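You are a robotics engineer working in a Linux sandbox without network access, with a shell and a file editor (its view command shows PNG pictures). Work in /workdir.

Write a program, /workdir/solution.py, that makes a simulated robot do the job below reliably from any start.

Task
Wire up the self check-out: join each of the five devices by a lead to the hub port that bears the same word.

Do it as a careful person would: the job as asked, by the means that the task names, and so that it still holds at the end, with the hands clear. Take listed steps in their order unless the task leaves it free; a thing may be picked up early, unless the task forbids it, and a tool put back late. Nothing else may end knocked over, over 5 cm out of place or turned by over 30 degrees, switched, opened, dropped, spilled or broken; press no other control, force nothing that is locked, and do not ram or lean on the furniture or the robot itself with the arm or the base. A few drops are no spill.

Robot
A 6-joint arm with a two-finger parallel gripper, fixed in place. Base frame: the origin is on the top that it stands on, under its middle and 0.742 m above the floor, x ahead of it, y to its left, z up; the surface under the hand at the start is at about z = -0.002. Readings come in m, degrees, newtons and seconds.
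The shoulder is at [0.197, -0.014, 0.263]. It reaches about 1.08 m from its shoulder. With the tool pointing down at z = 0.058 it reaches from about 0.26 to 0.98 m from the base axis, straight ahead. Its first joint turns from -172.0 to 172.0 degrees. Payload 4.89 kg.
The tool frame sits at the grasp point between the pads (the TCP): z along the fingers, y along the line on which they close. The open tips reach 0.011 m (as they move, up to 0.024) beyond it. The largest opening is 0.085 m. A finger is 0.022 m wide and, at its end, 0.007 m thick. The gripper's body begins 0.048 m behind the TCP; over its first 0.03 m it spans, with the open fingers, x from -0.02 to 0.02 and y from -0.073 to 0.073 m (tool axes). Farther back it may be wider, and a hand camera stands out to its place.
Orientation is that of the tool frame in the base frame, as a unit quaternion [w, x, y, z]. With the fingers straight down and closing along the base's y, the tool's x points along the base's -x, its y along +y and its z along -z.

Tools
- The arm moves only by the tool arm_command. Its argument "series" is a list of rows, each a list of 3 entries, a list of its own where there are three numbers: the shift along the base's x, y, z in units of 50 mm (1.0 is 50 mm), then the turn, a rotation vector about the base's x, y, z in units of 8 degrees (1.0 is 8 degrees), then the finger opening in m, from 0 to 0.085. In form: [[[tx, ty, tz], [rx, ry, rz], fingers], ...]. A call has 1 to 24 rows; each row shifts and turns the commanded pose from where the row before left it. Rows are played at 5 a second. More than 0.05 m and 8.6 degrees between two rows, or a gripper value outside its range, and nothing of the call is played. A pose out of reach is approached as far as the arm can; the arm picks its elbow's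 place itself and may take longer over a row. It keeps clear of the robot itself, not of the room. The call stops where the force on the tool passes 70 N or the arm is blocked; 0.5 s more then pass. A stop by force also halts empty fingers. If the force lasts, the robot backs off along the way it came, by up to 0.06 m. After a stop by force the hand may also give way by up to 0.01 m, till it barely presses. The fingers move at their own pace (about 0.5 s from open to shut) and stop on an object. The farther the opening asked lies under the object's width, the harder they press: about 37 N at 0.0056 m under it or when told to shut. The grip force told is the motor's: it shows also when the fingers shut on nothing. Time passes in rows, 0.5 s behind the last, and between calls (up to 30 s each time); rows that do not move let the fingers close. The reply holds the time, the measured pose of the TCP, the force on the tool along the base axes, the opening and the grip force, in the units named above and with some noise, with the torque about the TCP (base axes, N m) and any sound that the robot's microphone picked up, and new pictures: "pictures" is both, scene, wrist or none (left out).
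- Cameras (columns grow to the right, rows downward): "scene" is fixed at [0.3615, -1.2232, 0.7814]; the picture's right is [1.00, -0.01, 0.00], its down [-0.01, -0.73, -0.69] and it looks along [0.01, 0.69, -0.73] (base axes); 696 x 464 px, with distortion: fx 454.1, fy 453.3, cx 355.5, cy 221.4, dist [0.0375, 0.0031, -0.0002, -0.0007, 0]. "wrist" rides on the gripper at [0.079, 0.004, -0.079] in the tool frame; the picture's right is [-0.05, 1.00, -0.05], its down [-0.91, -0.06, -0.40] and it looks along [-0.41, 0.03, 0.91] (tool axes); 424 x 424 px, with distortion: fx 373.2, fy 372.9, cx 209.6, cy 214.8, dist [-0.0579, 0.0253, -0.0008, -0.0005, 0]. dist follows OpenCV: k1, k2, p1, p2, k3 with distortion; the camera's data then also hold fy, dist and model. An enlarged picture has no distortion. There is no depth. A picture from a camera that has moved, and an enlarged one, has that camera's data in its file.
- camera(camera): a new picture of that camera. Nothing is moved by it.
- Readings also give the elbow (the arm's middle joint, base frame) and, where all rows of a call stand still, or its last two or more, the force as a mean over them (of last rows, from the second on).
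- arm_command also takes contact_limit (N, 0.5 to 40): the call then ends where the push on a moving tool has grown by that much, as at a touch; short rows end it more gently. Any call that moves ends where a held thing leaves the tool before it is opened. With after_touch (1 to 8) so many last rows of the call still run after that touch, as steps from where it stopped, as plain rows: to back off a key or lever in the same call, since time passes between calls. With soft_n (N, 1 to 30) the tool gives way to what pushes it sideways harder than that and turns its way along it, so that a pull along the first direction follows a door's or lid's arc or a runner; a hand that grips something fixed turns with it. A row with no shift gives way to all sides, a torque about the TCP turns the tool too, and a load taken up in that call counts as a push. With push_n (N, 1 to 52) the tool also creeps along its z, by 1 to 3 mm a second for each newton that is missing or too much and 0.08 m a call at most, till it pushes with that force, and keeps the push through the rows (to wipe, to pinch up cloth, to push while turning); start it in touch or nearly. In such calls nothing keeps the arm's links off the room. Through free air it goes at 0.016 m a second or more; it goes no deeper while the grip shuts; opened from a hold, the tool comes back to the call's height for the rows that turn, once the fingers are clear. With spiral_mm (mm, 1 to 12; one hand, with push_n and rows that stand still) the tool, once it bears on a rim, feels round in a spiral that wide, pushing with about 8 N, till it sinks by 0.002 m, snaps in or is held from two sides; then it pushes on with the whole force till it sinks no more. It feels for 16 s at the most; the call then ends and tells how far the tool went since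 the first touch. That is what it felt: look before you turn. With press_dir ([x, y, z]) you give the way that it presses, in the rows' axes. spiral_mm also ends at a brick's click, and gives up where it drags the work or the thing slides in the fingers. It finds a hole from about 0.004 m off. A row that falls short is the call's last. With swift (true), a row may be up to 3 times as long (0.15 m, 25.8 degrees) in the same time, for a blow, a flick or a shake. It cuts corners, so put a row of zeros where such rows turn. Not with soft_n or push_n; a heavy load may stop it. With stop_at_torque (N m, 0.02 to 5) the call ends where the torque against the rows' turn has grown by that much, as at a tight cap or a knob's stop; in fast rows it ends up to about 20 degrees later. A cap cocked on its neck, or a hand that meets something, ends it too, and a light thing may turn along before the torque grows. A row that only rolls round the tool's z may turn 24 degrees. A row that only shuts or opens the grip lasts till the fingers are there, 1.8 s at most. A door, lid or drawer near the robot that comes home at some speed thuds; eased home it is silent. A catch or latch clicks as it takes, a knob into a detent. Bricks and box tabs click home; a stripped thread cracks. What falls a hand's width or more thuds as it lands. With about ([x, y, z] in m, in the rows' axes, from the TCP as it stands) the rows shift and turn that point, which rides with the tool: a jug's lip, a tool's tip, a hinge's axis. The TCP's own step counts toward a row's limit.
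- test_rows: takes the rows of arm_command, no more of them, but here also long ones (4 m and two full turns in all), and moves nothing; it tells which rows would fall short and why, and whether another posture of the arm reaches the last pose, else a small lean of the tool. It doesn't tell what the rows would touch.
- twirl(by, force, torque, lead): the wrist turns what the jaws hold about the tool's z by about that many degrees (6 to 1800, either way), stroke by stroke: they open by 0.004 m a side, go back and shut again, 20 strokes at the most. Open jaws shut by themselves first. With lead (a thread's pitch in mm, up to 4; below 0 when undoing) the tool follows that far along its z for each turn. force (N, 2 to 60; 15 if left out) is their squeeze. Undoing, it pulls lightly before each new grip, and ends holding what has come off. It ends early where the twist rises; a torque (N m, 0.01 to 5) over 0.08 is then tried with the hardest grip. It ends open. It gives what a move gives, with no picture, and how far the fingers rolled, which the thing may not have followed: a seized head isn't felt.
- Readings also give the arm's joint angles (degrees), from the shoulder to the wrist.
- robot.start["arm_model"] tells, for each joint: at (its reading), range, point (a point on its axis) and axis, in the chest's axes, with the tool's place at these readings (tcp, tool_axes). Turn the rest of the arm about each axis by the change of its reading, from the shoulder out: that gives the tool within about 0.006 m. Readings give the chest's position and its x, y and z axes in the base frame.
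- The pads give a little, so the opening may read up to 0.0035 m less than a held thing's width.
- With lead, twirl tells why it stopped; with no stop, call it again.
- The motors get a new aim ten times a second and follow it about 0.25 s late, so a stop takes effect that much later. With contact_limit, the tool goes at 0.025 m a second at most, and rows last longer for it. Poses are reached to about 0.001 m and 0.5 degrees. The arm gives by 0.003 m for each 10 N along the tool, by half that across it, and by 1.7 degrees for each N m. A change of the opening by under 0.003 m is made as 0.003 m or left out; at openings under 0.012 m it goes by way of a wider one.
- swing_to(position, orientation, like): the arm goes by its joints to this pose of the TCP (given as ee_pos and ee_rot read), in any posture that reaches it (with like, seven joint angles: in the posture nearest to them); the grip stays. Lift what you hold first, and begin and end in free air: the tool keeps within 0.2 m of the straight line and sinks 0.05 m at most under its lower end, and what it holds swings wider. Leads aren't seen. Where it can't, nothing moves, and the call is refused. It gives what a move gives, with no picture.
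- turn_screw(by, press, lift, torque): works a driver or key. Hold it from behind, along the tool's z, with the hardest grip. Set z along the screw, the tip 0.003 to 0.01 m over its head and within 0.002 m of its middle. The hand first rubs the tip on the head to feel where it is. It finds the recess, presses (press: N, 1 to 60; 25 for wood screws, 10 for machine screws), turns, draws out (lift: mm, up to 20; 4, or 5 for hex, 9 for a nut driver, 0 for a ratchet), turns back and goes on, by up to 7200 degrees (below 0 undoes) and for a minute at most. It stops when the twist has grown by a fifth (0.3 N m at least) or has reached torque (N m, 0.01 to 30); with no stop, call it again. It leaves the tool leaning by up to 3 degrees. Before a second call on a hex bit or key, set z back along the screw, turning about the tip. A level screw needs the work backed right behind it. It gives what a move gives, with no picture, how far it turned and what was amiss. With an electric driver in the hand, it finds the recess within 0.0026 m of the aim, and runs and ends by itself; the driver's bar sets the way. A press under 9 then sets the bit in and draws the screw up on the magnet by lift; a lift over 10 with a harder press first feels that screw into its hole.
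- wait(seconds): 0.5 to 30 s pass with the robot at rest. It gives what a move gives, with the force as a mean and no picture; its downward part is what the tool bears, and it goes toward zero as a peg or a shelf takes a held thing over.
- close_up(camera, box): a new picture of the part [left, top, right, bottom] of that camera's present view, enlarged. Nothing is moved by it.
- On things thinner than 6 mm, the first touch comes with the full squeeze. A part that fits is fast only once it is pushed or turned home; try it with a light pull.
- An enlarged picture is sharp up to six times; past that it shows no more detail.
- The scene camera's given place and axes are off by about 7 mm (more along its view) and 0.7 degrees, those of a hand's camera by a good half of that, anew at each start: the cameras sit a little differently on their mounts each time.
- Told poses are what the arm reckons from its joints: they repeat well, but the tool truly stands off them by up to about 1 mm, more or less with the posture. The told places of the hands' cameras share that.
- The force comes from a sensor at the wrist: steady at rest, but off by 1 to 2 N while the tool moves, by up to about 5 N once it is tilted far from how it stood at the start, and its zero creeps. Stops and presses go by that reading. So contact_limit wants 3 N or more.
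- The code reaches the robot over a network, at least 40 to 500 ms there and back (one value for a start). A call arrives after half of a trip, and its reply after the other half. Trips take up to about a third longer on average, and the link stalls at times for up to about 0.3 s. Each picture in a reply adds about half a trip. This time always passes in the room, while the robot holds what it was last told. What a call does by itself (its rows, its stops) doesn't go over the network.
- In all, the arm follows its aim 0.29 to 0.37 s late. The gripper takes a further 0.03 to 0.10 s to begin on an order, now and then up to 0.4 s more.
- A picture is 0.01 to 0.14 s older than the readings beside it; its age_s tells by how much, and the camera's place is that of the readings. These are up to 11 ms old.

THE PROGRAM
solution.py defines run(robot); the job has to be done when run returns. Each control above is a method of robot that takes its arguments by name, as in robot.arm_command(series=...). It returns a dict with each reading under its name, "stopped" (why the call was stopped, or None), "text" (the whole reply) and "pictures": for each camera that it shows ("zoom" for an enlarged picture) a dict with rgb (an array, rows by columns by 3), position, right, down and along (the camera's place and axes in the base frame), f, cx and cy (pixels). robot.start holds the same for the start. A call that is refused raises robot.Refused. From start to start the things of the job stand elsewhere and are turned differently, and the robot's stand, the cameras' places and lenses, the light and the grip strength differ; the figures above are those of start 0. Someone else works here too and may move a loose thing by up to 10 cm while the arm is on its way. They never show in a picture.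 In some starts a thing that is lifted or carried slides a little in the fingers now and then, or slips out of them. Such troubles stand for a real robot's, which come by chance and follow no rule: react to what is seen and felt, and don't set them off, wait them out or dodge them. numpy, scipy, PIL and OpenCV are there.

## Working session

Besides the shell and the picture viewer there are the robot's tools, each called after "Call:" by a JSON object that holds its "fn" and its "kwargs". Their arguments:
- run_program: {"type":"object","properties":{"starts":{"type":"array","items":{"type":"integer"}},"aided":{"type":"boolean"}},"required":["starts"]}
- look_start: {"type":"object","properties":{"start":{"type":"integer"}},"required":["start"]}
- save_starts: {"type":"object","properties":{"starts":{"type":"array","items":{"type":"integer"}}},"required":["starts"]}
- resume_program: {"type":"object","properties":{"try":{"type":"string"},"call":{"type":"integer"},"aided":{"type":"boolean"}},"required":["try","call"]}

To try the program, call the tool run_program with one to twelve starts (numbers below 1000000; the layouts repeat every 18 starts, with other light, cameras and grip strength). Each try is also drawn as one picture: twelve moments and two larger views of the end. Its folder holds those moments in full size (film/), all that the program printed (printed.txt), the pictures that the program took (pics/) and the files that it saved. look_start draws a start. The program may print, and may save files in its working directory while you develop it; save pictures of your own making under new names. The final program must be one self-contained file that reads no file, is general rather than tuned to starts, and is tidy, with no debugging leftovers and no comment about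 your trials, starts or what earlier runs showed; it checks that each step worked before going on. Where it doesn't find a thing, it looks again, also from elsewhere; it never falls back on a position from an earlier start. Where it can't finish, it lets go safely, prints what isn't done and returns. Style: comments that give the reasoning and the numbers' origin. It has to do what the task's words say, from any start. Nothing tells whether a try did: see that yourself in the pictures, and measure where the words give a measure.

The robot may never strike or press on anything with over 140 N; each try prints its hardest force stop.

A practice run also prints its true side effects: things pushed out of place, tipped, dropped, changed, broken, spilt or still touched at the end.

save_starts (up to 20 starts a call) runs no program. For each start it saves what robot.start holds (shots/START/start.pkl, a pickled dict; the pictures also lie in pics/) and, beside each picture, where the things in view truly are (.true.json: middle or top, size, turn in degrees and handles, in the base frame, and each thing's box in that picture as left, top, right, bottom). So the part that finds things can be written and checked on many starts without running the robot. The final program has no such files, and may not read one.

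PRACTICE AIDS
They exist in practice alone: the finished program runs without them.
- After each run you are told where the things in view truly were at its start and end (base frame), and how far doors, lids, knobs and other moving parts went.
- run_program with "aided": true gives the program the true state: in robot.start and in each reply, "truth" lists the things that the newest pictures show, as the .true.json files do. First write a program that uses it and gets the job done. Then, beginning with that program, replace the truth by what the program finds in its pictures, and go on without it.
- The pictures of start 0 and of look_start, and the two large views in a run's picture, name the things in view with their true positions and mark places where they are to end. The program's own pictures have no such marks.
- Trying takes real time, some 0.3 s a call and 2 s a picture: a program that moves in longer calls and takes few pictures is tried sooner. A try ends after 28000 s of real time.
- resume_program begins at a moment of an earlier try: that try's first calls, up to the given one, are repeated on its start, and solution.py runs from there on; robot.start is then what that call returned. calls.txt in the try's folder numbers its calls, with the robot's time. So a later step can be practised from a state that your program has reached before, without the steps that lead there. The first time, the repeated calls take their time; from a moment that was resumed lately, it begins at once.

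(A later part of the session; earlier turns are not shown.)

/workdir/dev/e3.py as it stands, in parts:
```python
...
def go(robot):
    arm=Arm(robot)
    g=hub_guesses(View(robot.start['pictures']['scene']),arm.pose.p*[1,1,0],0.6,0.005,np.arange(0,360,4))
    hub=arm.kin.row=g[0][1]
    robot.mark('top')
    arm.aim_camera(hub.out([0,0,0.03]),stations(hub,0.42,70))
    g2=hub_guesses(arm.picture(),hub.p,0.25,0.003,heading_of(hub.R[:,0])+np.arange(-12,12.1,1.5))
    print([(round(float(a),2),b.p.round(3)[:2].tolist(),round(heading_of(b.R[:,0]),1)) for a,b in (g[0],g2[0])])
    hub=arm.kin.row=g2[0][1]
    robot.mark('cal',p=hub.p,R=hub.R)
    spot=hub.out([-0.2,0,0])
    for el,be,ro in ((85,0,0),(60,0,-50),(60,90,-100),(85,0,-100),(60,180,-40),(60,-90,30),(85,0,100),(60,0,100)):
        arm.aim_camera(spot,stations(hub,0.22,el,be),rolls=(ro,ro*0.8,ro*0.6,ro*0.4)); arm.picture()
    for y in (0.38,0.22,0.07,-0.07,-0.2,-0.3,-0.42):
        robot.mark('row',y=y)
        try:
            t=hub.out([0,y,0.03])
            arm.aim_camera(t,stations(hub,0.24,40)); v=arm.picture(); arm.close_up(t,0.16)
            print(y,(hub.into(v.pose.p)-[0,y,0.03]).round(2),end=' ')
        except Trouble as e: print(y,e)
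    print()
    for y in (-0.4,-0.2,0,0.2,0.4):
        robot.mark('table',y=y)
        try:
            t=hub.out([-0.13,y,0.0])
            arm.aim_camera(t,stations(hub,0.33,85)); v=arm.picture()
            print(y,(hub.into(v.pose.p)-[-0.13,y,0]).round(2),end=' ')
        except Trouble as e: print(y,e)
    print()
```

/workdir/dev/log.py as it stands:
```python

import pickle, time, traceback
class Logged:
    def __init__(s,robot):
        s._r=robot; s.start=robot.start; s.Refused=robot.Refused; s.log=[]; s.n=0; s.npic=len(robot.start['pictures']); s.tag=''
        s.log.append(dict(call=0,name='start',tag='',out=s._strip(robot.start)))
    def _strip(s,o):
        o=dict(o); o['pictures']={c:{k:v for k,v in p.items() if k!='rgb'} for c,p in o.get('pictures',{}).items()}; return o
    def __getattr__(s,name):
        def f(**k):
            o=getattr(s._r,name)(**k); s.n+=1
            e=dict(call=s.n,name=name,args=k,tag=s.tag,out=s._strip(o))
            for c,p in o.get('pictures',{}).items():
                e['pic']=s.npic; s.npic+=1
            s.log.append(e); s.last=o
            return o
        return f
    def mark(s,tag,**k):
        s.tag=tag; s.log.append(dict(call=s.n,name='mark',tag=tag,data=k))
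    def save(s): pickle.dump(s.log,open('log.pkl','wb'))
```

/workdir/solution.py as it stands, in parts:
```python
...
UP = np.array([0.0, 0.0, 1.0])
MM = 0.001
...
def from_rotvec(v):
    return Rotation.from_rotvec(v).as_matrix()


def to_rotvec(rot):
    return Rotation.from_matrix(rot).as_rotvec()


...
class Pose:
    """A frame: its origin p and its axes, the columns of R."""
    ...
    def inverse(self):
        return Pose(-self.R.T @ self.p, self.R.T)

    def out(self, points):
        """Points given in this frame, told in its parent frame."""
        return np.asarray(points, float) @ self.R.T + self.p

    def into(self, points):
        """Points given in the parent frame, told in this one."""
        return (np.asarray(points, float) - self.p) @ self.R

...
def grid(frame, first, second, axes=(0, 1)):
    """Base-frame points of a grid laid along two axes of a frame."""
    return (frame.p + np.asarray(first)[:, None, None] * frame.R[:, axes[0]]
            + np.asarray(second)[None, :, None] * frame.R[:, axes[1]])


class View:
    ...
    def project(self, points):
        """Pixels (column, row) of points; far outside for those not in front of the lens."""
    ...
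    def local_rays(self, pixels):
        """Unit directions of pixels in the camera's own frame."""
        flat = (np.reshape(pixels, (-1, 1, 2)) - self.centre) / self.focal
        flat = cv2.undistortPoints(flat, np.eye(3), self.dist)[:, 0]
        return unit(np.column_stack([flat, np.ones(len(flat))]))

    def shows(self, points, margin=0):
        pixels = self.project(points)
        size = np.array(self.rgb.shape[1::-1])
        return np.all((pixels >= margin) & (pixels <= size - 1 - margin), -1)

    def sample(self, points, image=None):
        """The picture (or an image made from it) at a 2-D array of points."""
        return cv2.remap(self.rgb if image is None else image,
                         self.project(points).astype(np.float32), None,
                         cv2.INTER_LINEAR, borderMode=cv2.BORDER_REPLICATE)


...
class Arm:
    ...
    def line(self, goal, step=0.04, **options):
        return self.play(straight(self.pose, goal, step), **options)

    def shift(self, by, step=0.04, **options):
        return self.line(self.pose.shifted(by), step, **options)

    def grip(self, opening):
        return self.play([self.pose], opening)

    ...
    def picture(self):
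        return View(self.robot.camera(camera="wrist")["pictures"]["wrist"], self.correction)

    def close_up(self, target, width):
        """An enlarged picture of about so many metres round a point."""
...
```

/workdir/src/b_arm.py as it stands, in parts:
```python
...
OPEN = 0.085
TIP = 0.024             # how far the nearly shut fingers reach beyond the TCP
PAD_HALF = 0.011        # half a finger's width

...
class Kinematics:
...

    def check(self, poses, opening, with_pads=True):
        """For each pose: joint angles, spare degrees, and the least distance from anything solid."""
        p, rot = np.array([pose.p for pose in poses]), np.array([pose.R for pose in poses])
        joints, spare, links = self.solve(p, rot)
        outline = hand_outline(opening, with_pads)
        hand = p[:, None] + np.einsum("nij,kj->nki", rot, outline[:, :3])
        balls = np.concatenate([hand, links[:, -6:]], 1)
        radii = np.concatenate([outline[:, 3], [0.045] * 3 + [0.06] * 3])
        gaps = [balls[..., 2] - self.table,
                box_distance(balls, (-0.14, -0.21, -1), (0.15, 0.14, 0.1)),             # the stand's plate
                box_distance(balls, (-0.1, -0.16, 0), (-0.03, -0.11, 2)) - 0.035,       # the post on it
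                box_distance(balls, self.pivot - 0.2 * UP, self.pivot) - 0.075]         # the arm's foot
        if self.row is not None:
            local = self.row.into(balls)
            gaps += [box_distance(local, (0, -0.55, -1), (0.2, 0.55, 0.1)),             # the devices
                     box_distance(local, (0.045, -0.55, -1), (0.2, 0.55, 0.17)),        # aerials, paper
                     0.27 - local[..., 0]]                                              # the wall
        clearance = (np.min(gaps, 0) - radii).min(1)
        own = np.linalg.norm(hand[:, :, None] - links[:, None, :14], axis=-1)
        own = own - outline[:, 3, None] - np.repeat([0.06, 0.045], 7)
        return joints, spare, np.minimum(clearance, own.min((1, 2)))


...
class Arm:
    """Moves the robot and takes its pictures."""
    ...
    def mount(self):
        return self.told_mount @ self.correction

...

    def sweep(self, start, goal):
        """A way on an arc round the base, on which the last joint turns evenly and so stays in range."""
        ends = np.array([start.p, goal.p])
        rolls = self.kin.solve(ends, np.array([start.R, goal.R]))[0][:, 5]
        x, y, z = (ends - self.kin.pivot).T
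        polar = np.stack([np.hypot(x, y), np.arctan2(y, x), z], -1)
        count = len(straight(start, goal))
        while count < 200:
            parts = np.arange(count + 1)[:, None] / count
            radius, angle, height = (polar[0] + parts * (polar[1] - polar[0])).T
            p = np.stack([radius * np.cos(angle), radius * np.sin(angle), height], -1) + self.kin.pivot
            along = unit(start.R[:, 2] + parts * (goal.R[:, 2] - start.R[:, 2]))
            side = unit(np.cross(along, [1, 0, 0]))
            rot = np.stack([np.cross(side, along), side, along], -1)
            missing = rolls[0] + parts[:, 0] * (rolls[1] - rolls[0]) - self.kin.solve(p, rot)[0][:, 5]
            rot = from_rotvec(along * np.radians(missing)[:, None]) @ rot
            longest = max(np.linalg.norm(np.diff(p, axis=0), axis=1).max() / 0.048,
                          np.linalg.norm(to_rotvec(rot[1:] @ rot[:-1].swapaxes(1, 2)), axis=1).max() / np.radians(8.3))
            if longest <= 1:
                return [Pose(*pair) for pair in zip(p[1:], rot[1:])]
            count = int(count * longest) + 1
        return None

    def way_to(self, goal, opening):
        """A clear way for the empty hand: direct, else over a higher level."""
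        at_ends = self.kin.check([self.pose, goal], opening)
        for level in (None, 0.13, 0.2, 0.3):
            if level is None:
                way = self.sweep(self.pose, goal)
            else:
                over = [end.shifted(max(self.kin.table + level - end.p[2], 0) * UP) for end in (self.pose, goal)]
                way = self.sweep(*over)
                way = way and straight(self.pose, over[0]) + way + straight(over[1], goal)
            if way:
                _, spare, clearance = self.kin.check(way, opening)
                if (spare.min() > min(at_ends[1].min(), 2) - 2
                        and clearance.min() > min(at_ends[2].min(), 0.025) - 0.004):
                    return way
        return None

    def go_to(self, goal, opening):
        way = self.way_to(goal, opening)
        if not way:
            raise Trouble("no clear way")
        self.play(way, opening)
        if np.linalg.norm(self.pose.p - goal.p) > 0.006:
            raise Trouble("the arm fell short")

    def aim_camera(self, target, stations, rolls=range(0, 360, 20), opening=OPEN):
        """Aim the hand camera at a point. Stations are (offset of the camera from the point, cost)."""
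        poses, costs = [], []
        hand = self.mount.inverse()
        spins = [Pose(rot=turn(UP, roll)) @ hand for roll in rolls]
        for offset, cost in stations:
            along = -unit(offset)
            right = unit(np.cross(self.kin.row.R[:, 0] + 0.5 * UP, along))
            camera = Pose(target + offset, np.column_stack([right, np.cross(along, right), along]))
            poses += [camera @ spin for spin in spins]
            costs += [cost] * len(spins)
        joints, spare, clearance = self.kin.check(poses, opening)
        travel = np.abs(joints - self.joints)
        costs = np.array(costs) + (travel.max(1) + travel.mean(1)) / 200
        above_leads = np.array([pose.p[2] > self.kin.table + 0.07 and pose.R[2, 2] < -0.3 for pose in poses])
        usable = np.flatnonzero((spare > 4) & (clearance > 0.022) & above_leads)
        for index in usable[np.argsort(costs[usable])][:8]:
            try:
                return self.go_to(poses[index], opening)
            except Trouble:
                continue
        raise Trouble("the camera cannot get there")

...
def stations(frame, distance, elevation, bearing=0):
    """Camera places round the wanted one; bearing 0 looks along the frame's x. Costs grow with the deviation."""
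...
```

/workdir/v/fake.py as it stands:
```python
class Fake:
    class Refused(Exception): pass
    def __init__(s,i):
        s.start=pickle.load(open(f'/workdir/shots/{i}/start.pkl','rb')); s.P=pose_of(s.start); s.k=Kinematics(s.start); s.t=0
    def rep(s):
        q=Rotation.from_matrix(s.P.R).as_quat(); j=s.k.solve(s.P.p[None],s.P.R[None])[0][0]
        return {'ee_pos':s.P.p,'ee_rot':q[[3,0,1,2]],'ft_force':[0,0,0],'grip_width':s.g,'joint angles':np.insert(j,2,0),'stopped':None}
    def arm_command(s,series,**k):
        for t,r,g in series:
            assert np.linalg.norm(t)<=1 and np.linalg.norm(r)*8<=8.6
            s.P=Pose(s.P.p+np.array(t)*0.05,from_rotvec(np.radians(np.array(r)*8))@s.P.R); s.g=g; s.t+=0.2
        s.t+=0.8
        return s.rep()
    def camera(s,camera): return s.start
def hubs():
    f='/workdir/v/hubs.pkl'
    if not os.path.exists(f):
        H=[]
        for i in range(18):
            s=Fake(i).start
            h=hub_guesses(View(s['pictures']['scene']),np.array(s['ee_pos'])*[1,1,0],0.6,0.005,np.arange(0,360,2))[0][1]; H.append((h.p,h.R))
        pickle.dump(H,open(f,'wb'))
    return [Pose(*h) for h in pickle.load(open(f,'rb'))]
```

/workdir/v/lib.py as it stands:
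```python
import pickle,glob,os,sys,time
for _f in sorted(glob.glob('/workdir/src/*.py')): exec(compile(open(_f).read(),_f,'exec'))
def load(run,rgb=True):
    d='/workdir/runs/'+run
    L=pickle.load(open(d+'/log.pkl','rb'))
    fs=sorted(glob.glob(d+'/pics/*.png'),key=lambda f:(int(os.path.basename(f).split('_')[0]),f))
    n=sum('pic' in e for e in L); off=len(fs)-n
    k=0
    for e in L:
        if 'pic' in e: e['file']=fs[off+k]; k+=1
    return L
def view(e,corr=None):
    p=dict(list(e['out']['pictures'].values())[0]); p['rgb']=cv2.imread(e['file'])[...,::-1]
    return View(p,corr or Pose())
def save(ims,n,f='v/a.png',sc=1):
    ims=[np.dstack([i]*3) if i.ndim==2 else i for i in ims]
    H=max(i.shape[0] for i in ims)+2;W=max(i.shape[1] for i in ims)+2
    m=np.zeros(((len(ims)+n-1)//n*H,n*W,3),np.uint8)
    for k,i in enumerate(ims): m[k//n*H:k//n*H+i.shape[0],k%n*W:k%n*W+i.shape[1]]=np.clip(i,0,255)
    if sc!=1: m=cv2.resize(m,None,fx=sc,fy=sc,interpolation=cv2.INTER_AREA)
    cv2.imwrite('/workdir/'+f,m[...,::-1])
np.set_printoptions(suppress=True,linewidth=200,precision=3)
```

```bash
cd /workdir; python3 - <<'E'
s=open('src/b_arm.py').read()
a=s.index('    def sweep(self'); b=s.index('    def go_to(self')
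s=s[:a]+'''    def way_to(self, goal, opening):
        """A clear way for the empty hand, by the joints: direct, else with the shoulder and elbow raised."""
        (here, there), _, at_ends = self.kin.check([self.pose, goal], opening, floor=LEAD_ROOM)
        for shoulder, elbow in ((0, 0), (4, 0), (4, 8), (12, 0), (0, 20), (12, 15), (-10, 35), (25, 10), (10, 40)):
            raised = np.array([0, -shoulder, -elbow, -shoulder - elbow, 0, 0])
            for stops in ([here, (here + there) / 2 + raised, there], [here, here + raised, there + raised, there]):
                way = [pose for pair in zip(stops, stops[1:]) for pose in self.kin.joint_way(*pair)]
                if self.kin.check(way, opening, floor=LEAD_ROOM)[2].min() > min(at_ends.min(), 0.025) - 0.004:
                    return way
        return None

'''+s[b:]
s=s.replace('''    def check(self, poses, opening, with_pads=True):''','''    def forward(self, joints):
        """Tool places and axes for n sets of joint angles."""
        swing, lift, bend, nod, tilt, roll = np.radians(joints).T[..., None]
        ahead = np.hstack([np.cos(swing), np.sin(swing), 0 * swing])
        across = np.cross(UP, ahead)

        def leaning(angle):
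            return np.sin(angle) * ahead + np.cos(angle) * UP
        axis = leaning(lift + bend - nod + np.pi / 2)
        z = np.sin(tilt) * np.cross(across, axis) + np.cos(tilt) * across
        x = -np.cos(roll) * axis - np.sin(roll) * np.cross(z, axis)
        p = (self.pivot + self.wrist_side * across + self.upper * leaning(lift) + self.fore * leaning(lift + bend)
             + self.wrist * axis + self.hand * z)
        return p, np.stack([x, np.cross(z, x), z], -1)

    def joint_way(self, start, goal):
        """Tool poses, each one row from the last, while all joints turn evenly."""
        count = 1
        while True:
            p, rot = self.forward(np.linspace(start, goal, count + 1))
            spins = np.linalg.norm(to_rotvec(rot[1:] @ rot[:-1].swapaxes(1, 2)), axis=1)
            longest = max(np.linalg.norm(np.diff(p, axis=0), axis=1).max() / 0.048, np.degrees(spins.max()) / 8.3,
                          np.abs(goal - start).max() / count / 12)
            if longest <= 1:
                return [Pose(*pair) for pair in zip(p[1:], rot[1:])]
            count = int(count * longest) + 1

    def check(self, poses, opening, with_pads=True, floor=0.0):''').replace("gaps = [balls[..., 2] - self.table,","gaps = [balls[..., 2] - self.table - floor,")
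s=s.replace("PAD_HALF = 0.011 ","LEAD_ROOM = 0.03        # the empty hand travels at least this far over the table, clear of the leads\nPAD_HALF = 0.011 ")
s=s.replace("self.kin.check(poses, opening)\n        travel","self.kin.check(poses, opening, floor=LEAD_ROOM)\n        travel")
s=s.replace('''        above_leads = np.array([pose.p[2] > self.kin.table + 0.07 and pose.R[2, 2] < -0.3 for pose in poses])
''','''        downward = np.array([pose.R[2, 2] < -0.3 for pose in poses])
''').replace('& above_leads','& downward')
open('src/b_arm.py','w').write(s)
E
cat > src/d_cal.py <<'E'

# ---------------------------------------------------------------- calibrating the hand camera

def hidden_by_hand(view, mount, opening, points):
    """Which points lie behind the fingers, as the hand camera sees them."""
    hand = view.pose @ mount.inverse()
    mask = np.zeros(view.rgb.shape[:2], np.uint8)
    tip = np.interp(opening, (0.02, 0.05, OPEN), (TIP, 0.021, 0.011))
    for side in (-1, 1):
        corners = [(x, side * (opening / 2 + y), z) for x in (-0.018, 0.018)
                   for y, z in ((-0.005, tip + 0.006), (0.018, tip + 0.006), (-0.005, -0.03), (0.035, -0.02))]
        cv2.fillConvexPoly(mask, cv2.convexHull(view.project(hand.out(corners)).astype(np.int32)), 255)
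    return view.sample(points, mask) > 0


def table_matches(arm, views, spot, cell):
    """Pixels at which two views show the same bit of wood grain, as (view, view, rays, rays)."""
    span = np.arange(-0.14, 0.14, cell)
    plane = grid(Pose([spot[0], spot[1], arm.kin.table]), span, span)
    grains, usable = [], []
    for view in views:
        shade = np.log(view.sample(plane).sum(-1) + 30)
        grain = cv2.GaussianBlur(shade, (0, 0), 1) - cv2.GaussianBlur(shade, (0, 0), 8)
        grains.append((128 + 127 * np.tanh(grain / 0.08)).astype(np.uint8))
        seen = view.shows(plane) & ~hidden_by_hand(view, arm.mount, OPEN, plane)
        flat = ndimage.minimum_filter(np.abs(grain) < 0.2, 15)          # leads and plugs stand out more than wood
        usable.append(ndimage.minimum_filter(seen & (arm.kin.row.into(plane)[..., 0] < -0.01), 25) & flat)
    matches = []
    for a, b in itertools.combinations(range(len(views)), 2):
        first = cv2.goodFeaturesToTrack(grains[a], 80, 0.01, 12, blockSize=15,
                                        mask=(usable[a] & usable[b]).astype(np.uint8))
        if first is None:
            continue
        second = cv2.calcOpticalFlowPyrLK(grains[a], grains[b], first, None, winSize=(25, 25), maxLevel=2)[0]
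        back = cv2.calcOpticalFlowPyrLK(grains[b], grains[a], second, None, winSize=(25, 25), maxLevel=2)[0]
        alike = [cv2.matchTemplate(cv2.getRectSubPix(grains[a], (25, 25), p[0].tolist()),
                                   cv2.getRectSubPix(grains[b], (25, 25), q[0].tolist()),
                                   cv2.TM_CCOEFF_NORMED).item() > 0.8 for p, q in zip(first, second)]
        good = (np.linalg.norm(back - first, axis=-1)[:, 0] < 0.3) & alike
        if good.any():
            rays = [views[k].local_rays(views[k].project(plane[0, 0] + np.pad(at[good, 0, ::-1], ((0, 0), (0, 1))) * cell))
                    for k, at in ((a, first), (b, second))]
            matches.append((a, b, *rays))
    return matches


def fit_mount(arm, views, spot):
    """Find the camera's true place on the hand and the table's height; gives the median miss and the matches' count."""
    def unpack(x):
        return Pose(x[:3] * MM, from_rotvec(np.radians(x[3:6]))), x[6] * MM

    def misses(x):
        correction, table = unpack(x)
        cameras = [view.told @ correction for view in views]

        def on_table(k, rays):
            rays = rays @ cameras[k].R.T
            return (cameras[k].p + rays * (table - cameras[k].p[2]) / rays[:, 2:])[:, :2]
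        return np.concatenate([(on_table(a, first) - on_table(b, second)).ravel() / MM
                               for a, b, first, second in matches])

    x = np.zeros(7)
    for cell in (0.0015, 0.001, 0.0007):
        matches = table_matches(arm, views, spot, cell)
        if not matches:
            return np.inf, 0
        x = optimize.least_squares(misses, x, loss="soft_l1", f_scale=0.2).x
        arm.correction, arm.kin.table = unpack(x)
        for view in views:
            view.pose = view.told @ arm.correction
    left = np.abs(misses(x))
    return np.median(left), len(left) // 2

E
cat > v/t_cal.py <<'E'
exec(open('v/lib.py').read()); exec(open('v/fake.py').read())
class Rep:
    def __init__(s,L): s.start=L[0]['out']; s.L=L
    def camera(s,camera):
        e=[e for e in s.L if 'pic' in e][0]; p=dict(e['out']['pictures']['wrist']); p['rgb']=cv2.imread(e['file']); return {'pictures':{'wrist':p}}
def cal(run,fresh=False):
    L=load(run); arm=Arm(Rep(L))
    m=[e for e in L if e['name']=='mark' and e['tag']=='cal'][0]['data']; hub=arm.kin.row=Pose(m['p'],m['R'])
    f=f'v/cal_{run}.pkl'
    if fresh or not os.path.exists(f):
        V=[view(e) for e in L if 'pic' in e and e['tag']=='cal']; t=time.time()
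        r=fit_mount(arm,V,hub.out([-0.2,0,0]))
        tz=np.median([t['foot_top_z'][0] for t in L[0]['out']['truth'] if 'plug' in t['name']])
        print(run,'miss %.3f n %d'%r,arm.correction.p*1000,np.degrees(to_rotvec(arm.correction.R)),'table %.2f'%(arm.kin.table*1000),tz,'t %.1f'%(time.time()-t))
        pickle.dump((arm.correction.p,arm.correction.R,arm.kin.table),open(f,'wb'))
    p,R,arm.kin.table=pickle.load(open(f,'rb')); arm.correction=Pose(p,R); hub.p[2]=arm.kin.table
    return L,arm
if __name__=='__main__':
    for r in sys.argv[1:]: cal(r,True)
E
python3 v/t_cal.py 004_start6 004_start9
python3 - <<'E'
exec(open('v/lib.py').read()); exec(open('v/fake.py').read())
for i,hub in enumerate(hubs()):
    r=Fake(i); arm=Arm(r); arm.kin.row=hub; t0=time.time()
    print(i,end=' ')
    def T(*a,**k):
        try: arm.aim_camera(*a,**k)
        except Trouble as e: print('FAIL',hub.into(a[0]),end=' ')
    T(hub.out([0,0,0.03]),stations(hub,0.42,70))
    for el,be,ro in ((85,0,0),(60,0,-50),(60,90,-100),(85,0,-100),(60,180,-40),(60,-90,30),(85,0,100),(60,0,100)):
        T(hub.out([-0.2,0,0]),stations(hub,0.22,el,be),rolls=(ro,ro*0.8,ro*0.6,ro*0.4))
    for y in (0.38,0.22,0.07,-0.07,-0.2,-0.3,-0.42): T(hub.out([0,y,0.03]),stations(hub,0.24,40))
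    for y in (-0.4,-0.2,0,0.2,0.4): T(hub.out([-0.13,y,0.0]),stations(hub,0.33,85))
    print(round(r.t),round(time.time()-t0,1),end='; ')
E
cat src/*.py dev/log.py dev/e3.py > solution.py
```

```text
004_start6 miss 0.197 n 36 [ -1.132   0.65  180.279] [ 1.106  0.663 -1.506] table -0.35 -0.001 t 0.9
004_start9 miss 0.208 n 1192 [-0.609 -0.792 52.696] [-0.486  0.229  0.048] table -4.64 -0.006 t 1.3
0 41 2.0; 1 42 1.9; 2 44 2.0; 3 46 2.0; 4 46 2.0; 5 45 2.0; 6 44 2.1; 7 44 2.1; 8 40 2.1; 9 44 2.1; 10 45 2.1; 11 41 2.0; 12 39 2.1; 13 46 2.1; 14 40 2.1; 15 43 2.1; 16 41 2.1; 17 44 2.1; 
```

```bash
cd /workdir; python3 - <<'E'
s=open('src/d_cal.py').read()
s=s.replace('''        return np.concatenate([(on_table(a, first) - on_table(b, second)).ravel() / MM
                               for a, b, first, second in matches])
''','''        height = np.mean([camera.p[2] for camera in cameras]) - table
        return np.concatenate([(on_table(a, first) - on_table(b, second)).ravel() / MM * 0.2 / height
                               for a, b, first, second in matches])
''').replace("np.arange(-0.14, 0.14, cell)","np.arange(-0.2, 0.2, cell)")
open('src/d_cal.py','w').write(s)
s=open('dev/e3.py').read()
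a=s.index("    spot=hub"); b=s.index("    for y in (0.38")
s=s[:a]+'''    for x,y,d,el,be,ro in ((-0.2,0,0.3,85,0,0),(-0.14,0.07,0.2,60,0,-50),(-0.24,0.07,0.2,60,90,-100),(-0.22,-0.07,0.2,85,0,-100),(-0.25,0,0.2,60,180,-40),(-0.2,-0.08,0.2,60,-90,30),(-0.2,0.08,0.2,85,0,100),(-0.14,-0.06,0.2,60,0,100)):
        arm.aim_camera(hub.out([x,y,0]),stations(hub,d,el,be),rolls=(ro,ro*0.8,ro*0.6,ro*0.4)); arm.picture()
    robot.mark('fingers')
    for s in (-1,1): arm.close_up(arm.pose.out([0,s*0.045,0.01]),0.04)
    arm.grip(0.0); arm.close_up(arm.pose.out([0,0,0.022]),0.04); print('grip',robot.last.get('grip_force'),robot.log[-2]['out']['grip_force'])
    if 1:
        robot.mark('touch')
        for y in (0,):
            p=hub.out([-0.36,y,0.07]); R=np.diag([-1.,1,-1])
            arm.go_to(Pose(p,R),0.016); arm.line(Pose(p-0.038*UP,R)); o=arm.shift(-0.025*UP,step=0.002,contact_limit=4); print(o['stopped'],o['ee_pos'],o['ft_force']); arm.shift(0.05*UP)
'''+s[b:]
s=s.replace("            print(y,(hub.into(v.pose.p)-[0,y,0.03]).round(2),end=' ')\n","").replace("            print(y,(hub.into(v.pose.p)-[-0.13,y,0]).round(2),end=' ')\n","").replace("    print()\n","")
s=s.replace("    print([(round(float(a),2)","    0 and print([(round(float(a),2)")
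open('dev/e3.py','w').write(s)
E
cat src/*.py dev/log.py dev/e3.py > solution.py
```

```text
(no output)
```

Call:
{"fn": "run_program", "kwargs": {"starts": [0,2,6,9,13,15,7,10], "aided": true}}

```text
start 0: the program ran to its end; ended at 64 s after 58 calls; force stops 0; side effects: none; picture: runs/005_start0/film.png
truly, at the start (base frame, m): grey lead middle [0.33, -0.25, 0.001]; grey plug middle [0.395, -0.307, 0.004], turned -95.0 degrees; grey plug middle [0.392, -0.221, 0.004], turned -117.0 degrees; black lead middle [0.248, -0.232, 0.001]; black plug middle [0.327, -0.394, 0.004], turned -102.0 degrees; black plug middle [0.397, -0.094, 0.004], turned -88.0 degrees; yellow lead middle [0.33, -0.689, 0.001]; yellow plug middle [0.438, -0.431, 0.004], turned -58.0 degrees; yellow plug middle [0.489, -0.922, 0.004], turned -98.0 degrees; blue lead middle [0.349, -0.699, 0.002]; blue plug middle [0.347, -0.53, 0.004], turned -48.0 degrees; blue plug middle [0.49, -0.728, 0.004], turned -36.0 degrees; red lead middle [0.408, -0.613, 0.001]; red plug middle [0.434, -0.546, 0.004], turned -58.0 degrees; red plug middle [0.465, -0.594, 0.004], turned -25.0 degrees
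truly, at the end (base frame, m): grey lead middle [0.33, -0.25, 0.001]; grey plug middle [0.395, -0.307, 0.004], turned -95.0 degrees; grey plug middle [0.392, -0.221, 0.004], turned -117.0 degrees; black lead middle [0.248, -0.232, 0.001]; black plug middle [0.327, -0.394, 0.004], turned -102.0 degrees; black plug middle [0.397, -0.094, 0.004], turned -88.0 degrees; yellow lead middle [0.33, -0.689, 0.001]; yellow plug middle [0.438, -0.431, 0.004], turned -58.0 degrees; yellow plug middle [0.489, -0.922, 0.004], turned -98.0 degrees; blue lead middle [0.349, -0.699, 0.002]; blue plug middle [0.347, -0.53, 0.004], turned -48.0 degrees; blue plug middle [0.49, -0.728, 0.004], turned -36.0 degrees; red lead middle [0.408, -0.613, 0.001]; red plug middle [0.434, -0.546, 0.004], turned -58.0 degrees; red plug middle [0.465, -0.594, 0.004], turned -25.0 degrees
grip None 30.1
stopped in row 8: the force on the tool changed by as much as was asked; the commanded pose now lies on the row's line, as far along as the tool got [0.1519, -0.509, 0.0222] [1.2, -1.0, 1.5]

start 2: the program ran to its end; ended at 80 s after 58 calls; force stops 0; side effects: none; picture: runs/005_start2/film.png
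truly, at the start (base frame, m): grey lead middle [0.749, -0.308, -0.001]; grey plug middle [0.718, -0.368, 0.002], turned -159.0 degrees; grey plug middle [0.771, -0.377, 0.002], turned 153.0 degrees; black lead middle [0.744, -0.216, -0.001]; black plug middle [0.622, -0.349, 0.002], turned -167.0 degrees; black plug middle [0.882, -0.347, 0.002], turned -168.0 degrees; yellow lead middle [0.327, -0.127, -0.001]; yellow plug middle [0.581, -0.211, 0.003], turned -106.0 degrees; yellow plug middle [0.218, -0.297, 0.003], turned -151.0 degrees; blue lead middle [0.413, -0.186, -0.001]; blue plug middle [0.503, -0.302, 0.003], turned 159.0 degrees; blue plug middle [0.294, -0.269, 0.003], turned -178.0 degrees; red lead middle [0.402, -0.326, -0.001]; red plug middle [0.396, -0.404, 0.002], turned 138.0 degrees; red plug middle [0.314, -0.324, 0.002], turned 113.0 degrees
truly, at the end (base frame, m): grey lead middle [0.749, -0.308, -0.001]; grey plug middle [0.718, -0.368, 0.002], turned -159.0 degrees; grey plug middle [0.771, -0.377, 0.002], turned 153.0 degrees; black lead middle [0.744, -0.216, -0.001]; black plug middle [0.622, -0.349, 0.002], turned -167.0 degrees; black plug middle [0.882, -0.347, 0.002], turned -168.0 degrees; yellow lead middle [0.327, -0.127, -0.001]; yellow plug middle [0.581, -0.211, 0.003], turned -106.0 degrees; blue lead middle [0.413, -0.186, -0.001]; blue plug middle [0.503, -0.302, 0.003], turned 159.0 degrees; blue plug middle [0.294, -0.269, 0.003], turned -178.0 degrees; red lead middle [0.402, -0.326, -0.001]; red plug middle [0.396, -0.404, 0.002], turned 138.0 degrees; red plug middle [0.314, -0.324, 0.002], turned 113.0 degrees
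grip None 21.6
stopped in row 9: the force on the tool changed by as much as was asked; the commanded pose now lies on the row's line, as far along as the tool got [0.5976, -0.0956, 0.0204] [-0.2, 0.3, 0.7]

start 6: the program ran to its end; ended at 87 s after 58 calls; force stops 0; side effects: none; picture: runs/005_start6/film.png
truly, at the start (base frame, m): grey lead middle [0.702, -0.463, 0.001]; grey plug middle [0.622, -0.421, 0.004], turned 99.0 degrees; grey plug middle [0.654, -0.521, 0.004], turned 91.0 degrees; black lead middle [0.683, -0.349, 0.002]; black plug middle [0.481, -0.397, 0.004], turned 145.0 degrees; black plug middle [0.812, -0.506, 0.004], turned 177.0 degrees; yellow lead middle [0.347, -0.294, 0.002]; yellow plug middle [0.535, -0.469, 0.005], turned 167.0 degrees; yellow plug middle [0.115, -0.369, 0.005], turned 166.0 degrees; blue lead middle [0.337, -0.297, 0.004]; blue plug middle [0.404, -0.411, 0.005], turned 145.0 degrees; blue plug middle [0.19, -0.373, 0.005], turned 158.0 degrees; red lead middle [0.264, -0.365, 0.001]; red plug middle [0.303, -0.437, 0.004], turned 174.0 degrees; red plug middle [0.208, -0.409, 0.004], turned 173.0 degrees
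truly, at the end (base frame, m): grey lead middle [0.702, -0.463, 0.001]; grey plug middle [0.622, -0.421, 0.004], turned 99.0 degrees; grey plug middle [0.654, -0.521, 0.004], turned 91.0 degrees; black lead middle [0.683, -0.349, 0.002]; black plug middle [0.812, -0.506, 0.004], turned 177.0 degrees; yellow lead middle [0.347, -0.294, 0.002]; yellow plug middle [0.535, -0.469, 0.005], turned 167.0 degrees; yellow plug middle [0.115, -0.369, 0.005], turned 166.0 degrees
grip None 18.5
stopped in row 7: the force on the tool changed by as much as was asked; the commanded pose now lies on the row's line, as far along as the tool got [0.5272, -0.1832, 0.0231] [-0.2, 0.4, 0.4]

start 9: the program ran to its end; ended at 33 s after 24 calls; force stops 0; side effects: none; picture: runs/005_start9/film.png
truly, at the start (base frame, m): grey lead middle [0.218, -0.328, -0.004]; grey plug middle [0.289, -0.348, -0.001], turned -55.0 degrees; grey plug middle [0.266, -0.254, -0.001], turned -72.0 degrees; black lead middle [0.146, -0.224, -0.004]; black plug middle [0.214, -0.425, -0.001], turned -113.0 degrees; black plug middle [0.262, -0.085, -0.001], turned -124.0 degrees; yellow lead middle [0.092, -0.71, -0.004]; yellow plug middle [0.225, -0.503, 0.0], turned -89.0 degrees; yellow plug middle [0.244, -0.966, 0.0], turned -122.0 degrees; blue lead middle [0.085, -0.693, -0.004]; blue plug middle [0.176, -0.574, 0.0], turned -83.0 degrees; blue plug middle [0.186, -0.731, 0.0], turned -43.0 degrees; red lead middle [0.194, -0.649, -0.004]; red plug middle [0.252, -0.598, 0.0], turned -88.0 degrees; red plug middle [0.255, -0.696, 0.0], turned -88.0 degrees
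truly, at the end (base frame, m): grey plug middle [0.289, -0.348, -0.001], turned -55.0 degrees; black lead middle [0.146, -0.224, -0.004]; black plug middle [0.214, -0.425, -0.001], turned -113.0 degrees; black plug middle [0.262, -0.085, -0.001], turned -124.0 degrees; yellow lead middle [0.092, -0.71, -0.004]; yellow plug middle [0.225, -0.503, 0.0], turned -89.0 degrees; yellow plug middle [0.244, -0.966, 0.0], turned -122.0 degrees; blue lead middle [0.085, -0.693, -0.004]; blue plug middle [0.176, -0.574, 0.0], turned -83.0 degrees; blue plug middle [0.186, -0.731, 0.0], turned -43.0 degrees; red lead middle [0.194, -0.649, -0.004]; red plug middle [0.252, -0.598, 0.0], turned -88.0 degrees; red plug middle [0.255, -0.696, 0.0], turned -88.0 degrees
grip None 31.9
Traceback (most recent call last):
  File "solution.py", line 527, in run
    try: go(robot)
         ~~^^^^^^^
  File "solution.py", line 549, in go
    arm.go_to(Pose(p,R),0.016); arm.line(Pose(p-0.038*UP,R)); o=arm.shift(-0.025*UP,step=0.002,contact_limit=4); print(o['stopped'],o['ee_pos'],o['ft_force']); arm.shift(0.05*UP)
    ~~~~~~~~~^^^^^^^^^^^^^^^^^
  File "solution.py", line 328, in go_to
    raise Trouble("the arm fell short")
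<run_path>.Trouble: the arm fell short

start 13: the program ran to its end; ended at 90 s after 58 calls; force stops 0; side effects: none; picture: runs/005_start13/film.png
truly, at the start (base frame, m): grey lead middle [0.667, -0.387, -0.006]; grey plug middle [0.659, -0.452, -0.003], turned -129.0 degrees; grey plug middle [0.74, -0.433, -0.003], turned -162.0 degrees; black lead middle [0.714, -0.378, -0.006]; black plug middle [0.533, -0.436, -0.003], turned -176.0 degrees; black plug middle [0.853, -0.523, -0.003], turned 167.0 degrees; yellow lead middle [0.299, -0.205, -0.006]; yellow plug middle [0.529, -0.318, -0.002], turned -163.0 degrees; yellow plug middle [0.07, -0.382, -0.002], turned 160.0 degrees; blue lead middle [0.4, -0.344, -0.005]; blue plug middle [0.466, -0.475, -0.002], turned 133.0 degrees; blue plug middle [0.245, -0.391, -0.002], turned 155.0 degrees; red lead middle [0.428, -0.411, -0.006]; red plug middle [0.375, -0.46, -0.002], turned 94.0 degrees; red plug middle [0.371, -0.402, -0.002], turned 133.0 degrees
truly, at the end (base frame, m): grey lead middle [0.667, -0.387, -0.006]; grey plug middle [0.659, -0.452, -0.003], turned -129.0 degrees; grey plug middle [0.74, -0.433, -0.003], turned -162.0 degrees; black lead middle [0.714, -0.378, -0.006]; black plug middle [0.533, -0.436, -0.003], turned -176.0 degrees; black plug middle [0.853, -0.523, -0.003], turned 167.0 degrees; yellow lead middle [0.299, -0.205, -0.006]; yellow plug middle [0.529, -0.318, -0.002], turned -163.0 degrees; yellow plug middle [0.07, -0.382, -0.002], turned 160.0 degrees; blue lead middle [0.4, -0.344, -0.005]; blue plug middle [0.466, -0.475, -0.002], turned 133.0 degrees; blue plug middle [0.245, -0.391, -0.002], turned 155.0 degrees; red lead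 middle [0.428, -0.411, -0.006]; red plug middle [0.375, -0.46, -0.002], turned 94.0 degrees; red plug middle [0.371, -0.402, -0.002], turned 133.0 degrees
grip None 35.3
stopped in row 11: the force on the tool changed by as much as was asked; the commanded pose now lies on the row's line, as far along as the tool got [0.5528, -0.1371, 0.0163] [-0.8, -0.3, 0.9]

start 15: the program ran to its end; ended at 59 s after 58 calls; force stops 0; side effects: none; picture: runs/005_start15/film.png
truly, at the start (base frame, m): grey lead middle [0.15, -0.372, -0.002]; grey plug middle [0.164, -0.45, -0.001], turned -124.0 degrees; grey plug middle [0.253, -0.345, -0.001], turned -85.0 degrees; black lead middle [0.175, -0.301, -0.001]; black plug middle [0.351, -0.435, -0.001], turned -95.0 degrees; black plug middle [0.208, -0.137, -0.001], turned -99.0 degrees; yellow lead middle [0.217, -0.696, -0.004]; yellow plug middle [0.326, -0.453, 0.0], turned -90.0 degrees; yellow plug middle [0.373, -0.871, 0.0], turned -86.0 degrees; blue lead middle [0.306, -0.675, -0.004]; blue plug middle [0.401, -0.559, 0.0], turned -88.0 degrees; blue plug middle [0.424, -0.77, 0.0], turned -80.0 degrees; red lead middle [0.298, -0.679, -0.004]; red plug middle [0.354, -0.646, 0.0], turned -112.0 degrees; red plug middle [0.355, -0.703, 0.0], turned -58.0 degrees
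truly, at the end (base frame, m): grey lead middle [0.15, -0.372, -0.002]; grey plug middle [0.164, -0.45, -0.001], turned -124.0 degrees; grey plug middle [0.253, -0.345, -0.001], turned -85.0 degrees; black lead middle [0.175, -0.301, -0.001]; black plug middle [0.351, -0.435, -0.001], turned -95.0 degrees; black plug middle [0.208, -0.137, -0.001], turned -99.0 degrees; yellow lead middle [0.217, -0.696, -0.004]; yellow plug middle [0.326, -0.453, 0.0], turned -90.0 degrees; yellow plug middle [0.373, -0.871, 0.0], turned -86.0 degrees; blue lead middle [0.306, -0.675, -0.004]; blue plug middle [0.401, -0.559, 0.0], turned -88.0 degrees; blue plug middle [0.424, -0.77, 0.0], turned -80.0 degrees; red lead middle [0.298, -0.679, -0.004]; red plug middle [0.354, -0.646, 0.0], turned -112.0 degrees; red plug middle [0.355, -0.703, 0.0], turned -58.0 degrees
grip None 22.6
stopped in row 9: the force on the tool changed by as much as was asked; the commanded pose now lies on the row's line, as far along as the tool got [0.0465, -0.4983, 0.0186] [0.2, 0.1, 0.9]

start 7: the program ran to its end; ended at 57 s after 58 calls; force stops 0; side effects: none; picture: runs/005_start7/film.png
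truly, at the start (base frame, m): grey lead middle [0.769, -0.276, -0.001]; grey plug middle [0.736, -0.358, 0.002], turned -156.0 degrees; grey plug middle [0.866, -0.304, 0.002], turned -139.0 degrees; black lead middle [0.843, -0.222, -0.001]; black plug middle [0.631, -0.34, 0.002], turned 140.0 degrees; black plug middle [1.003, -0.3, 0.002], turned 177.0 degrees; yellow lead middle [0.415, -0.153, -0.001]; yellow plug middle [0.593, -0.279, 0.003], turned 132.0 degrees; yellow plug middle [0.169, -0.285, 0.003], turned 156.0 degrees; blue lead middle [0.395, -0.233, -0.001]; blue plug middle [0.564, -0.319, 0.003], turned -144.0 degrees; blue plug middle [0.25, -0.334, 0.003], turned 170.0 degrees; red lead middle [0.432, -0.283, -0.001]; red plug middle [0.477, -0.325, 0.002], turned -179.0 degrees; red plug middle [0.433, -0.351, 0.002], turned -137.0 degrees
truly, at the end (base frame, m): grey lead middle [0.769, -0.276, -0.001]; grey plug middle [0.736, -0.358, 0.002], turned -156.0 degrees; grey plug middle [0.866, -0.304, 0.002], turned -139.0 degrees; black lead middle [0.843, -0.222, -0.001]; black plug middle [0.631, -0.34, 0.002], turned 140.0 degrees; black plug middle [1.003, -0.3, 0.002], turned 177.0 degrees; yellow lead middle [0.415, -0.153, -0.001]; yellow plug middle [0.593, -0.279, 0.003], turned 132.0 degrees; yellow plug middle [0.169, -0.285, 0.003], turned 156.0 degrees; blue lead middle [0.395, -0.233, -0.001]; blue plug middle [0.564, -0.319, 0.003], turned -144.0 degrees; blue plug middle [0.25, -0.334, 0.003], turned 170.0 degrees; red lead middle [0.432, -0.283, -0.001]; red plug middle [0.477, -0.325, 0.002], turned -179.0 degrees; red plug middle [0.433, -0.351, 0.002], turned -137.0 degrees
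grip None 27.8
stopped in row 8: the force on the tool changed by as much as was asked; the commanded pose now lies on the row's line, as far along as the tool got [0.5688, -0.0402, 0.0207] [0.3, -0.4, 0.7]

start 10: the program ran to its end; ended at 78 s after 58 calls; force stops 0; side effects: none; picture: runs/005_start10/film.png
truly, at the start (base frame, m): grey lead middle [0.769, -0.269, -0.007]; grey plug middle [0.744, -0.356, -0.004], turned -171.0 degrees; grey plug middle [0.807, -0.313, -0.004], turned 168.0 degrees; black lead middle [0.701, -0.298, -0.006]; black plug middle [0.622, -0.43, -0.004], turned -114.0 degrees; black plug middle [0.917, -0.307, -0.004], turned -145.0 degrees; yellow lead middle [0.386, -0.234, -0.007]; yellow plug middle [0.59, -0.369, -0.003], turned 159.0 degrees; yellow plug middle [0.086, -0.329, -0.003], turned 133.0 degrees; blue lead middle [0.403, -0.268, -0.007]; blue plug middle [0.482, -0.342, -0.003], turned 127.0 degrees; blue plug middle [0.272, -0.378, -0.003], turned 174.0 degrees; red lead middle [0.398, -0.291, -0.007]; red plug middle [0.447, -0.335, -0.004], turned -176.0 degrees; red plug middle [0.367, -0.368, -0.004], turned -180.0 degrees
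truly, at the end (base frame, m): grey lead middle [0.769, -0.269, -0.007]; grey plug middle [0.744, -0.356, -0.004], turned -171.0 degrees; grey plug middle [0.807, -0.313, -0.004], turned 168.0 degrees; black lead middle [0.701, -0.298, -0.006]; black plug middle [0.622, -0.43, -0.004], turned -114.0 degrees; black plug middle [0.917, -0.307, -0.004], turned -145.0 degrees; yellow lead middle [0.386, -0.234, -0.007]; yellow plug middle [0.59, -0.369, -0.003], turned 159.0 degrees; yellow plug middle [0.086, -0.329, -0.003], turned 133.0 degrees; blue lead middle [0.403, -0.268, -0.007]; blue plug middle [0.482, -0.342, -0.003], turned 127.0 degrees; blue plug middle [0.272, -0.378, -0.003], turned 174.0 degrees; red lead middle [0.398, -0.291, -0.007]; red plug middle [0.447, -0.335, -0.004], turned -176.0 degrees; red plug middle [0.367, -0.368, -0.004], turned -180.0 degrees
grip None 27.6
stopped in row 12: the force on the tool changed by as much as was asked; the commanded pose now lies on the row's line, as far along as the tool got [0.5348, -0.0796, 0.0146] [0.1, 0.2, 0.9]
```

```bash
cd /workdir; python3 v/t_cal.py $(cd runs; ls -d 005_*)
```

```text
005_start0 miss 0.312 n 572 [-1.064  0.402  3.9  ] [-0.396  0.179  0.166] table -1.83 -0.002 t 2.0
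005_start10 miss 0.231 n 551 [-2.499 -1.503  5.693] [-0.237  0.335  0.154] table -10.02 -0.01 t 2.0
005_start13 miss 0.281 n 540 [-2.596 -0.259 -2.803] [ 0.199 -0.317 -0.29 ] table -7.92 -0.008 t 1.9
005_start15 miss 0.335 n 773 [-0.696 -3.331 -3.784] [-0.216 -0.072 -0.138] table -5.88 -0.006 t 1.8
005_start2 miss 0.233 n 622 [-0.001 -4.271 -4.557] [-0.261  0.179 -0.501] table -3.27 -0.004 t 2.0
005_start6 miss 0.321 n 615 [-4.103  0.523 -9.493] [ 0.23   0.056 -0.187] table -0.58 -0.001 t 2.0
005_start7 miss 0.255 n 585 [-2.112  1.369 -0.231] [0.284 0.224 0.237] table -3.47 -0.004 t 2.0
005_start9 miss 0.236 n 680 [-1.054 -1.912  7.335] [-0.683  0.3    0.333] table -6.20 -0.006 t 1.9
```

```bash
cd /workdir; cat > v/t2.py <<'E'
__name__='x'
exec(open('v/t_cal.py').read())
L=load('005_start9'); print(L[-1]['out']['text'], len(L[-1]['args']['series']))
for run in sorted(os.path.basename(d) for d in glob.glob('runs/005_*')):
    L,arm=cal(run); hub=arm.kin.row
    V=[view(e,arm.correction) for e in L if 'pic' in e and e['tag']=='cal']
    M=table_matches(arm,V,hub.out([-0.2,0,0]),0.0007)
    def misses(x,mode):
        c=Pose(x[:3]*MM,from_rotvec(np.radians(x[3:6]))); table=x[6]*MM
        cams=[v.told@c for v in V]
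        ex=[]
        if mode==3:
            cams=[Pose(cm.p+x[11+6*k:14+6*k]*MM,from_rotvec(np.radians(x[14+6*k:17+6*k]))@cm.R) for k,cm in enumerate(cams)]
            ex=[(x[11:].reshape(-1,6)*[1,1,1,8,8,8]).ravel()*0.5]
        def on(k,r):
            r=r/r[:,2:]
            if mode>=1: r=r*[1+x[7]/100,1+x[7]/100,1]
            if mode>=2:
                r2=(r[:,:2]**2).sum(1)[:,None]
                r=r+[x[8]/100,x[9]/100,0]+r*[1,1,0]*r2*x[10]/100
            r=r@cams[k].R.T
            return (cams[k].p+r*(table-cams[k].p[2])/r[:,2:])[:,:2]
        h=np.mean([cm.p[2] for cm in cams])-table
        return np.concatenate([(on(a,f)-on(b,s)).ravel()/MM*0.2/h for a,b,f,s in M]+ex)
    print(run)
    for mode,n in ((0,7),(1,8),(2,11),(3,11+6*len(V))):
        r=optimize.least_squares(misses,np.zeros(n),loss='soft_l1',f_scale=0.2,args=(mode,))
        print('  ',mode,'%.3f'%np.median(np.abs(r.fun)),r.x[:11].round(2))
    if run.endswith('t6'): print(r.x[11:].reshape(-1,6).round(2))
E
python3 v/t2.py
```

```text
clock: 33.2
ee_pos: [0.0246, -0.5326, 0.0773]
ee_rot: [0.049, 0.136, 0.988, 0.057]
ft_force: [0.7, 0.4, 0.0]
torque: [-0.03, 0.09, 0.01]
grip_width: 0.0161
grip_force: 0.1
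joint angles: [-110.3, 28.3, 0.0, 113.3, 134.0, 85.9, -94.9]
elbow: [-0.0029, -0.1911, 0.6368]
out of reach, approached as far as the arm can: row 4 (row 4: the arm would meet the robot's body; short by 0.033 m and 6.0 degrees)
joints allow a turn about the tool's z of: [270.0, -80.0]
chest position: [-0.0, -0.0001, 0.263]
chest axes: [[1.0, -0.0001, 0.0], [0.0001, 1.0, 0.0], [0.0, 0.0, 1.0]] 6
005_start0
   0 0.306 [-1.1   0.39  3.91 -0.4   0.19  0.17 -1.76]
   1 0.307 [-1.11  0.37  3.62 -0.4   0.19  0.17 -1.76 -0.15]
   2 0.306 [-1.11  0.37  3.61 -0.4   0.2   0.17 -1.76 -0.15 -0.02 -0.01 -0.02]
   3 0.229 [-0.06  1.13  2.31 -0.18  0.16  0.39 -0.64 -0.82 -0.31  0.21  0.12]
005_start10
   0 0.232 [ -2.54  -1.56   5.71  -0.25   0.34   0.16 -10.06]
   1 0.234 [ -2.57  -1.62   5.07  -0.26   0.35   0.15 -10.04  -0.33]
   2 0.220 [ -2.57  -1.59   4.56  -0.37   0.39   0.15 -10.01  -0.46  -0.07  -0.21  -0.53]
   3 0.167 [-2.8  -1.52  0.79 -0.27  0.5   0.01 -9.33 -2.58 -0.12 -0.28 -1.3 ]
005_start13
   0 0.283 [-2.64 -0.21 -2.77  0.2  -0.31 -0.28 -7.92]
   1 0.281 [-2.63 -0.2  -2.61  0.21 -0.31 -0.28 -7.92  0.08]
   2 0.274 [-2.62 -0.25 -2.43  0.33 -0.34 -0.29 -7.92  0.22  0.05  0.24 -0.3 ]
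   3 0.205 [-2.44 -0.2  -8.3  -0.11 -0.11 -0.62 -4.36 -2.46 -0.4  -0.3  -0.71]
005_start15
   0 0.327 [-0.8  -3.38 -3.75 -0.22 -0.05 -0.14 -5.9 ]
   1 0.321 [-0.83 -3.47 -4.57 -0.25 -0.04 -0.14 -5.88 -0.41]
   2 0.298 [-0.81 -3.46 -3.81  0.22 -0.01 -0.14 -5.81 -0.   -0.07  0.85 -0.16]
   3 0.213 [-1.32 -1.84 -7.    0.18 -0.06 -0.07 -4.35 -1.25  0.05  0.37 -0.35]
005_start2
   0 0.229 [ 0.03 -4.27 -4.54 -0.26  0.17 -0.51 -3.26]
   1 0.214 [-0.04 -4.3  -5.26 -0.26  0.19 -0.51 -3.25 -0.37]
   2 0.210 [-0.12 -4.3  -5.17 -0.15  0.08 -0.5  -3.24 -0.24  0.24  0.21 -0.42]
   3 0.158 [ 0.05 -4.   -5.68 -0.23  0.02 -0.44 -3.2  -0.53  0.23 -0.03 -0.58]
005_start6
   0 0.319 [-4.02  0.53 -9.44  0.23  0.03 -0.2  -0.63]
   1 0.308 [ -4.08   0.4  -10.72   0.2    0.05  -0.19  -0.63  -0.64]
   2 0.306 [ -4.08   0.39 -10.69   0.4    0.04  -0.2   -0.6   -0.49   0.01   0.38  -0.66]
   3 0.248 [ -5.69   1.29 -11.98   0.31   0.14  -0.52  -0.33  -0.97   0.4   -0.11  -0.37]
[[-0.96 -0.03  0.76  0.01 -0.04 -0.02]
 [ 1.15  0.42  0.15  0.02  0.19 -0.02]
 [-0.42 -0.44  0.11  0.44 -0.04 -0.05]
 [ 0.38 -0.06 -0.7  -0.02  0.23 -0.01]
 [-0.03  0.45  0.16  0.    0.14  0.01]
 [-0.25 -0.26  0.07 -0.06  0.02  0.07]
 [ 0.01  0.24 -0.17 -0.   -0.01  0.07]
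 [ 0.3  -0.22 -0.53 -0.21  0.05  0.04]]
005_start7
   0 0.254 [-2.04  1.34 -0.18  0.28  0.21  0.23 -3.45]
   1 0.255 [-2.03  1.32 -0.36  0.28  0.21  0.23 -3.45 -0.09]
   2 0.254 [-1.94  1.32 -0.32  0.4   0.34  0.22 -3.42 -0.05 -0.28  0.23 -0.1 ]
   3 0.160 [-2.83  0.48 -2.02  0.35  0.35  0.41 -2.82 -0.94 -0.11  0.37 -0.52]
005_start9
   0 0.233 [-1.03 -1.9   7.34 -0.68  0.29  0.34 -6.2 ]
   1 0.223 [-1.02 -2.    6.55 -0.7   0.29  0.33 -6.19 -0.4 ]
   2 0.219 [-1.09 -2.04  6.73 -0.64  0.23  0.34 -6.22 -0.35  0.13  0.14  0.11]
   3 0.152 [-0.27 -1.61  6.02 -0.54  0.32  0.33 -5.85 -0.38 -0.22  0.18  0.25]
```

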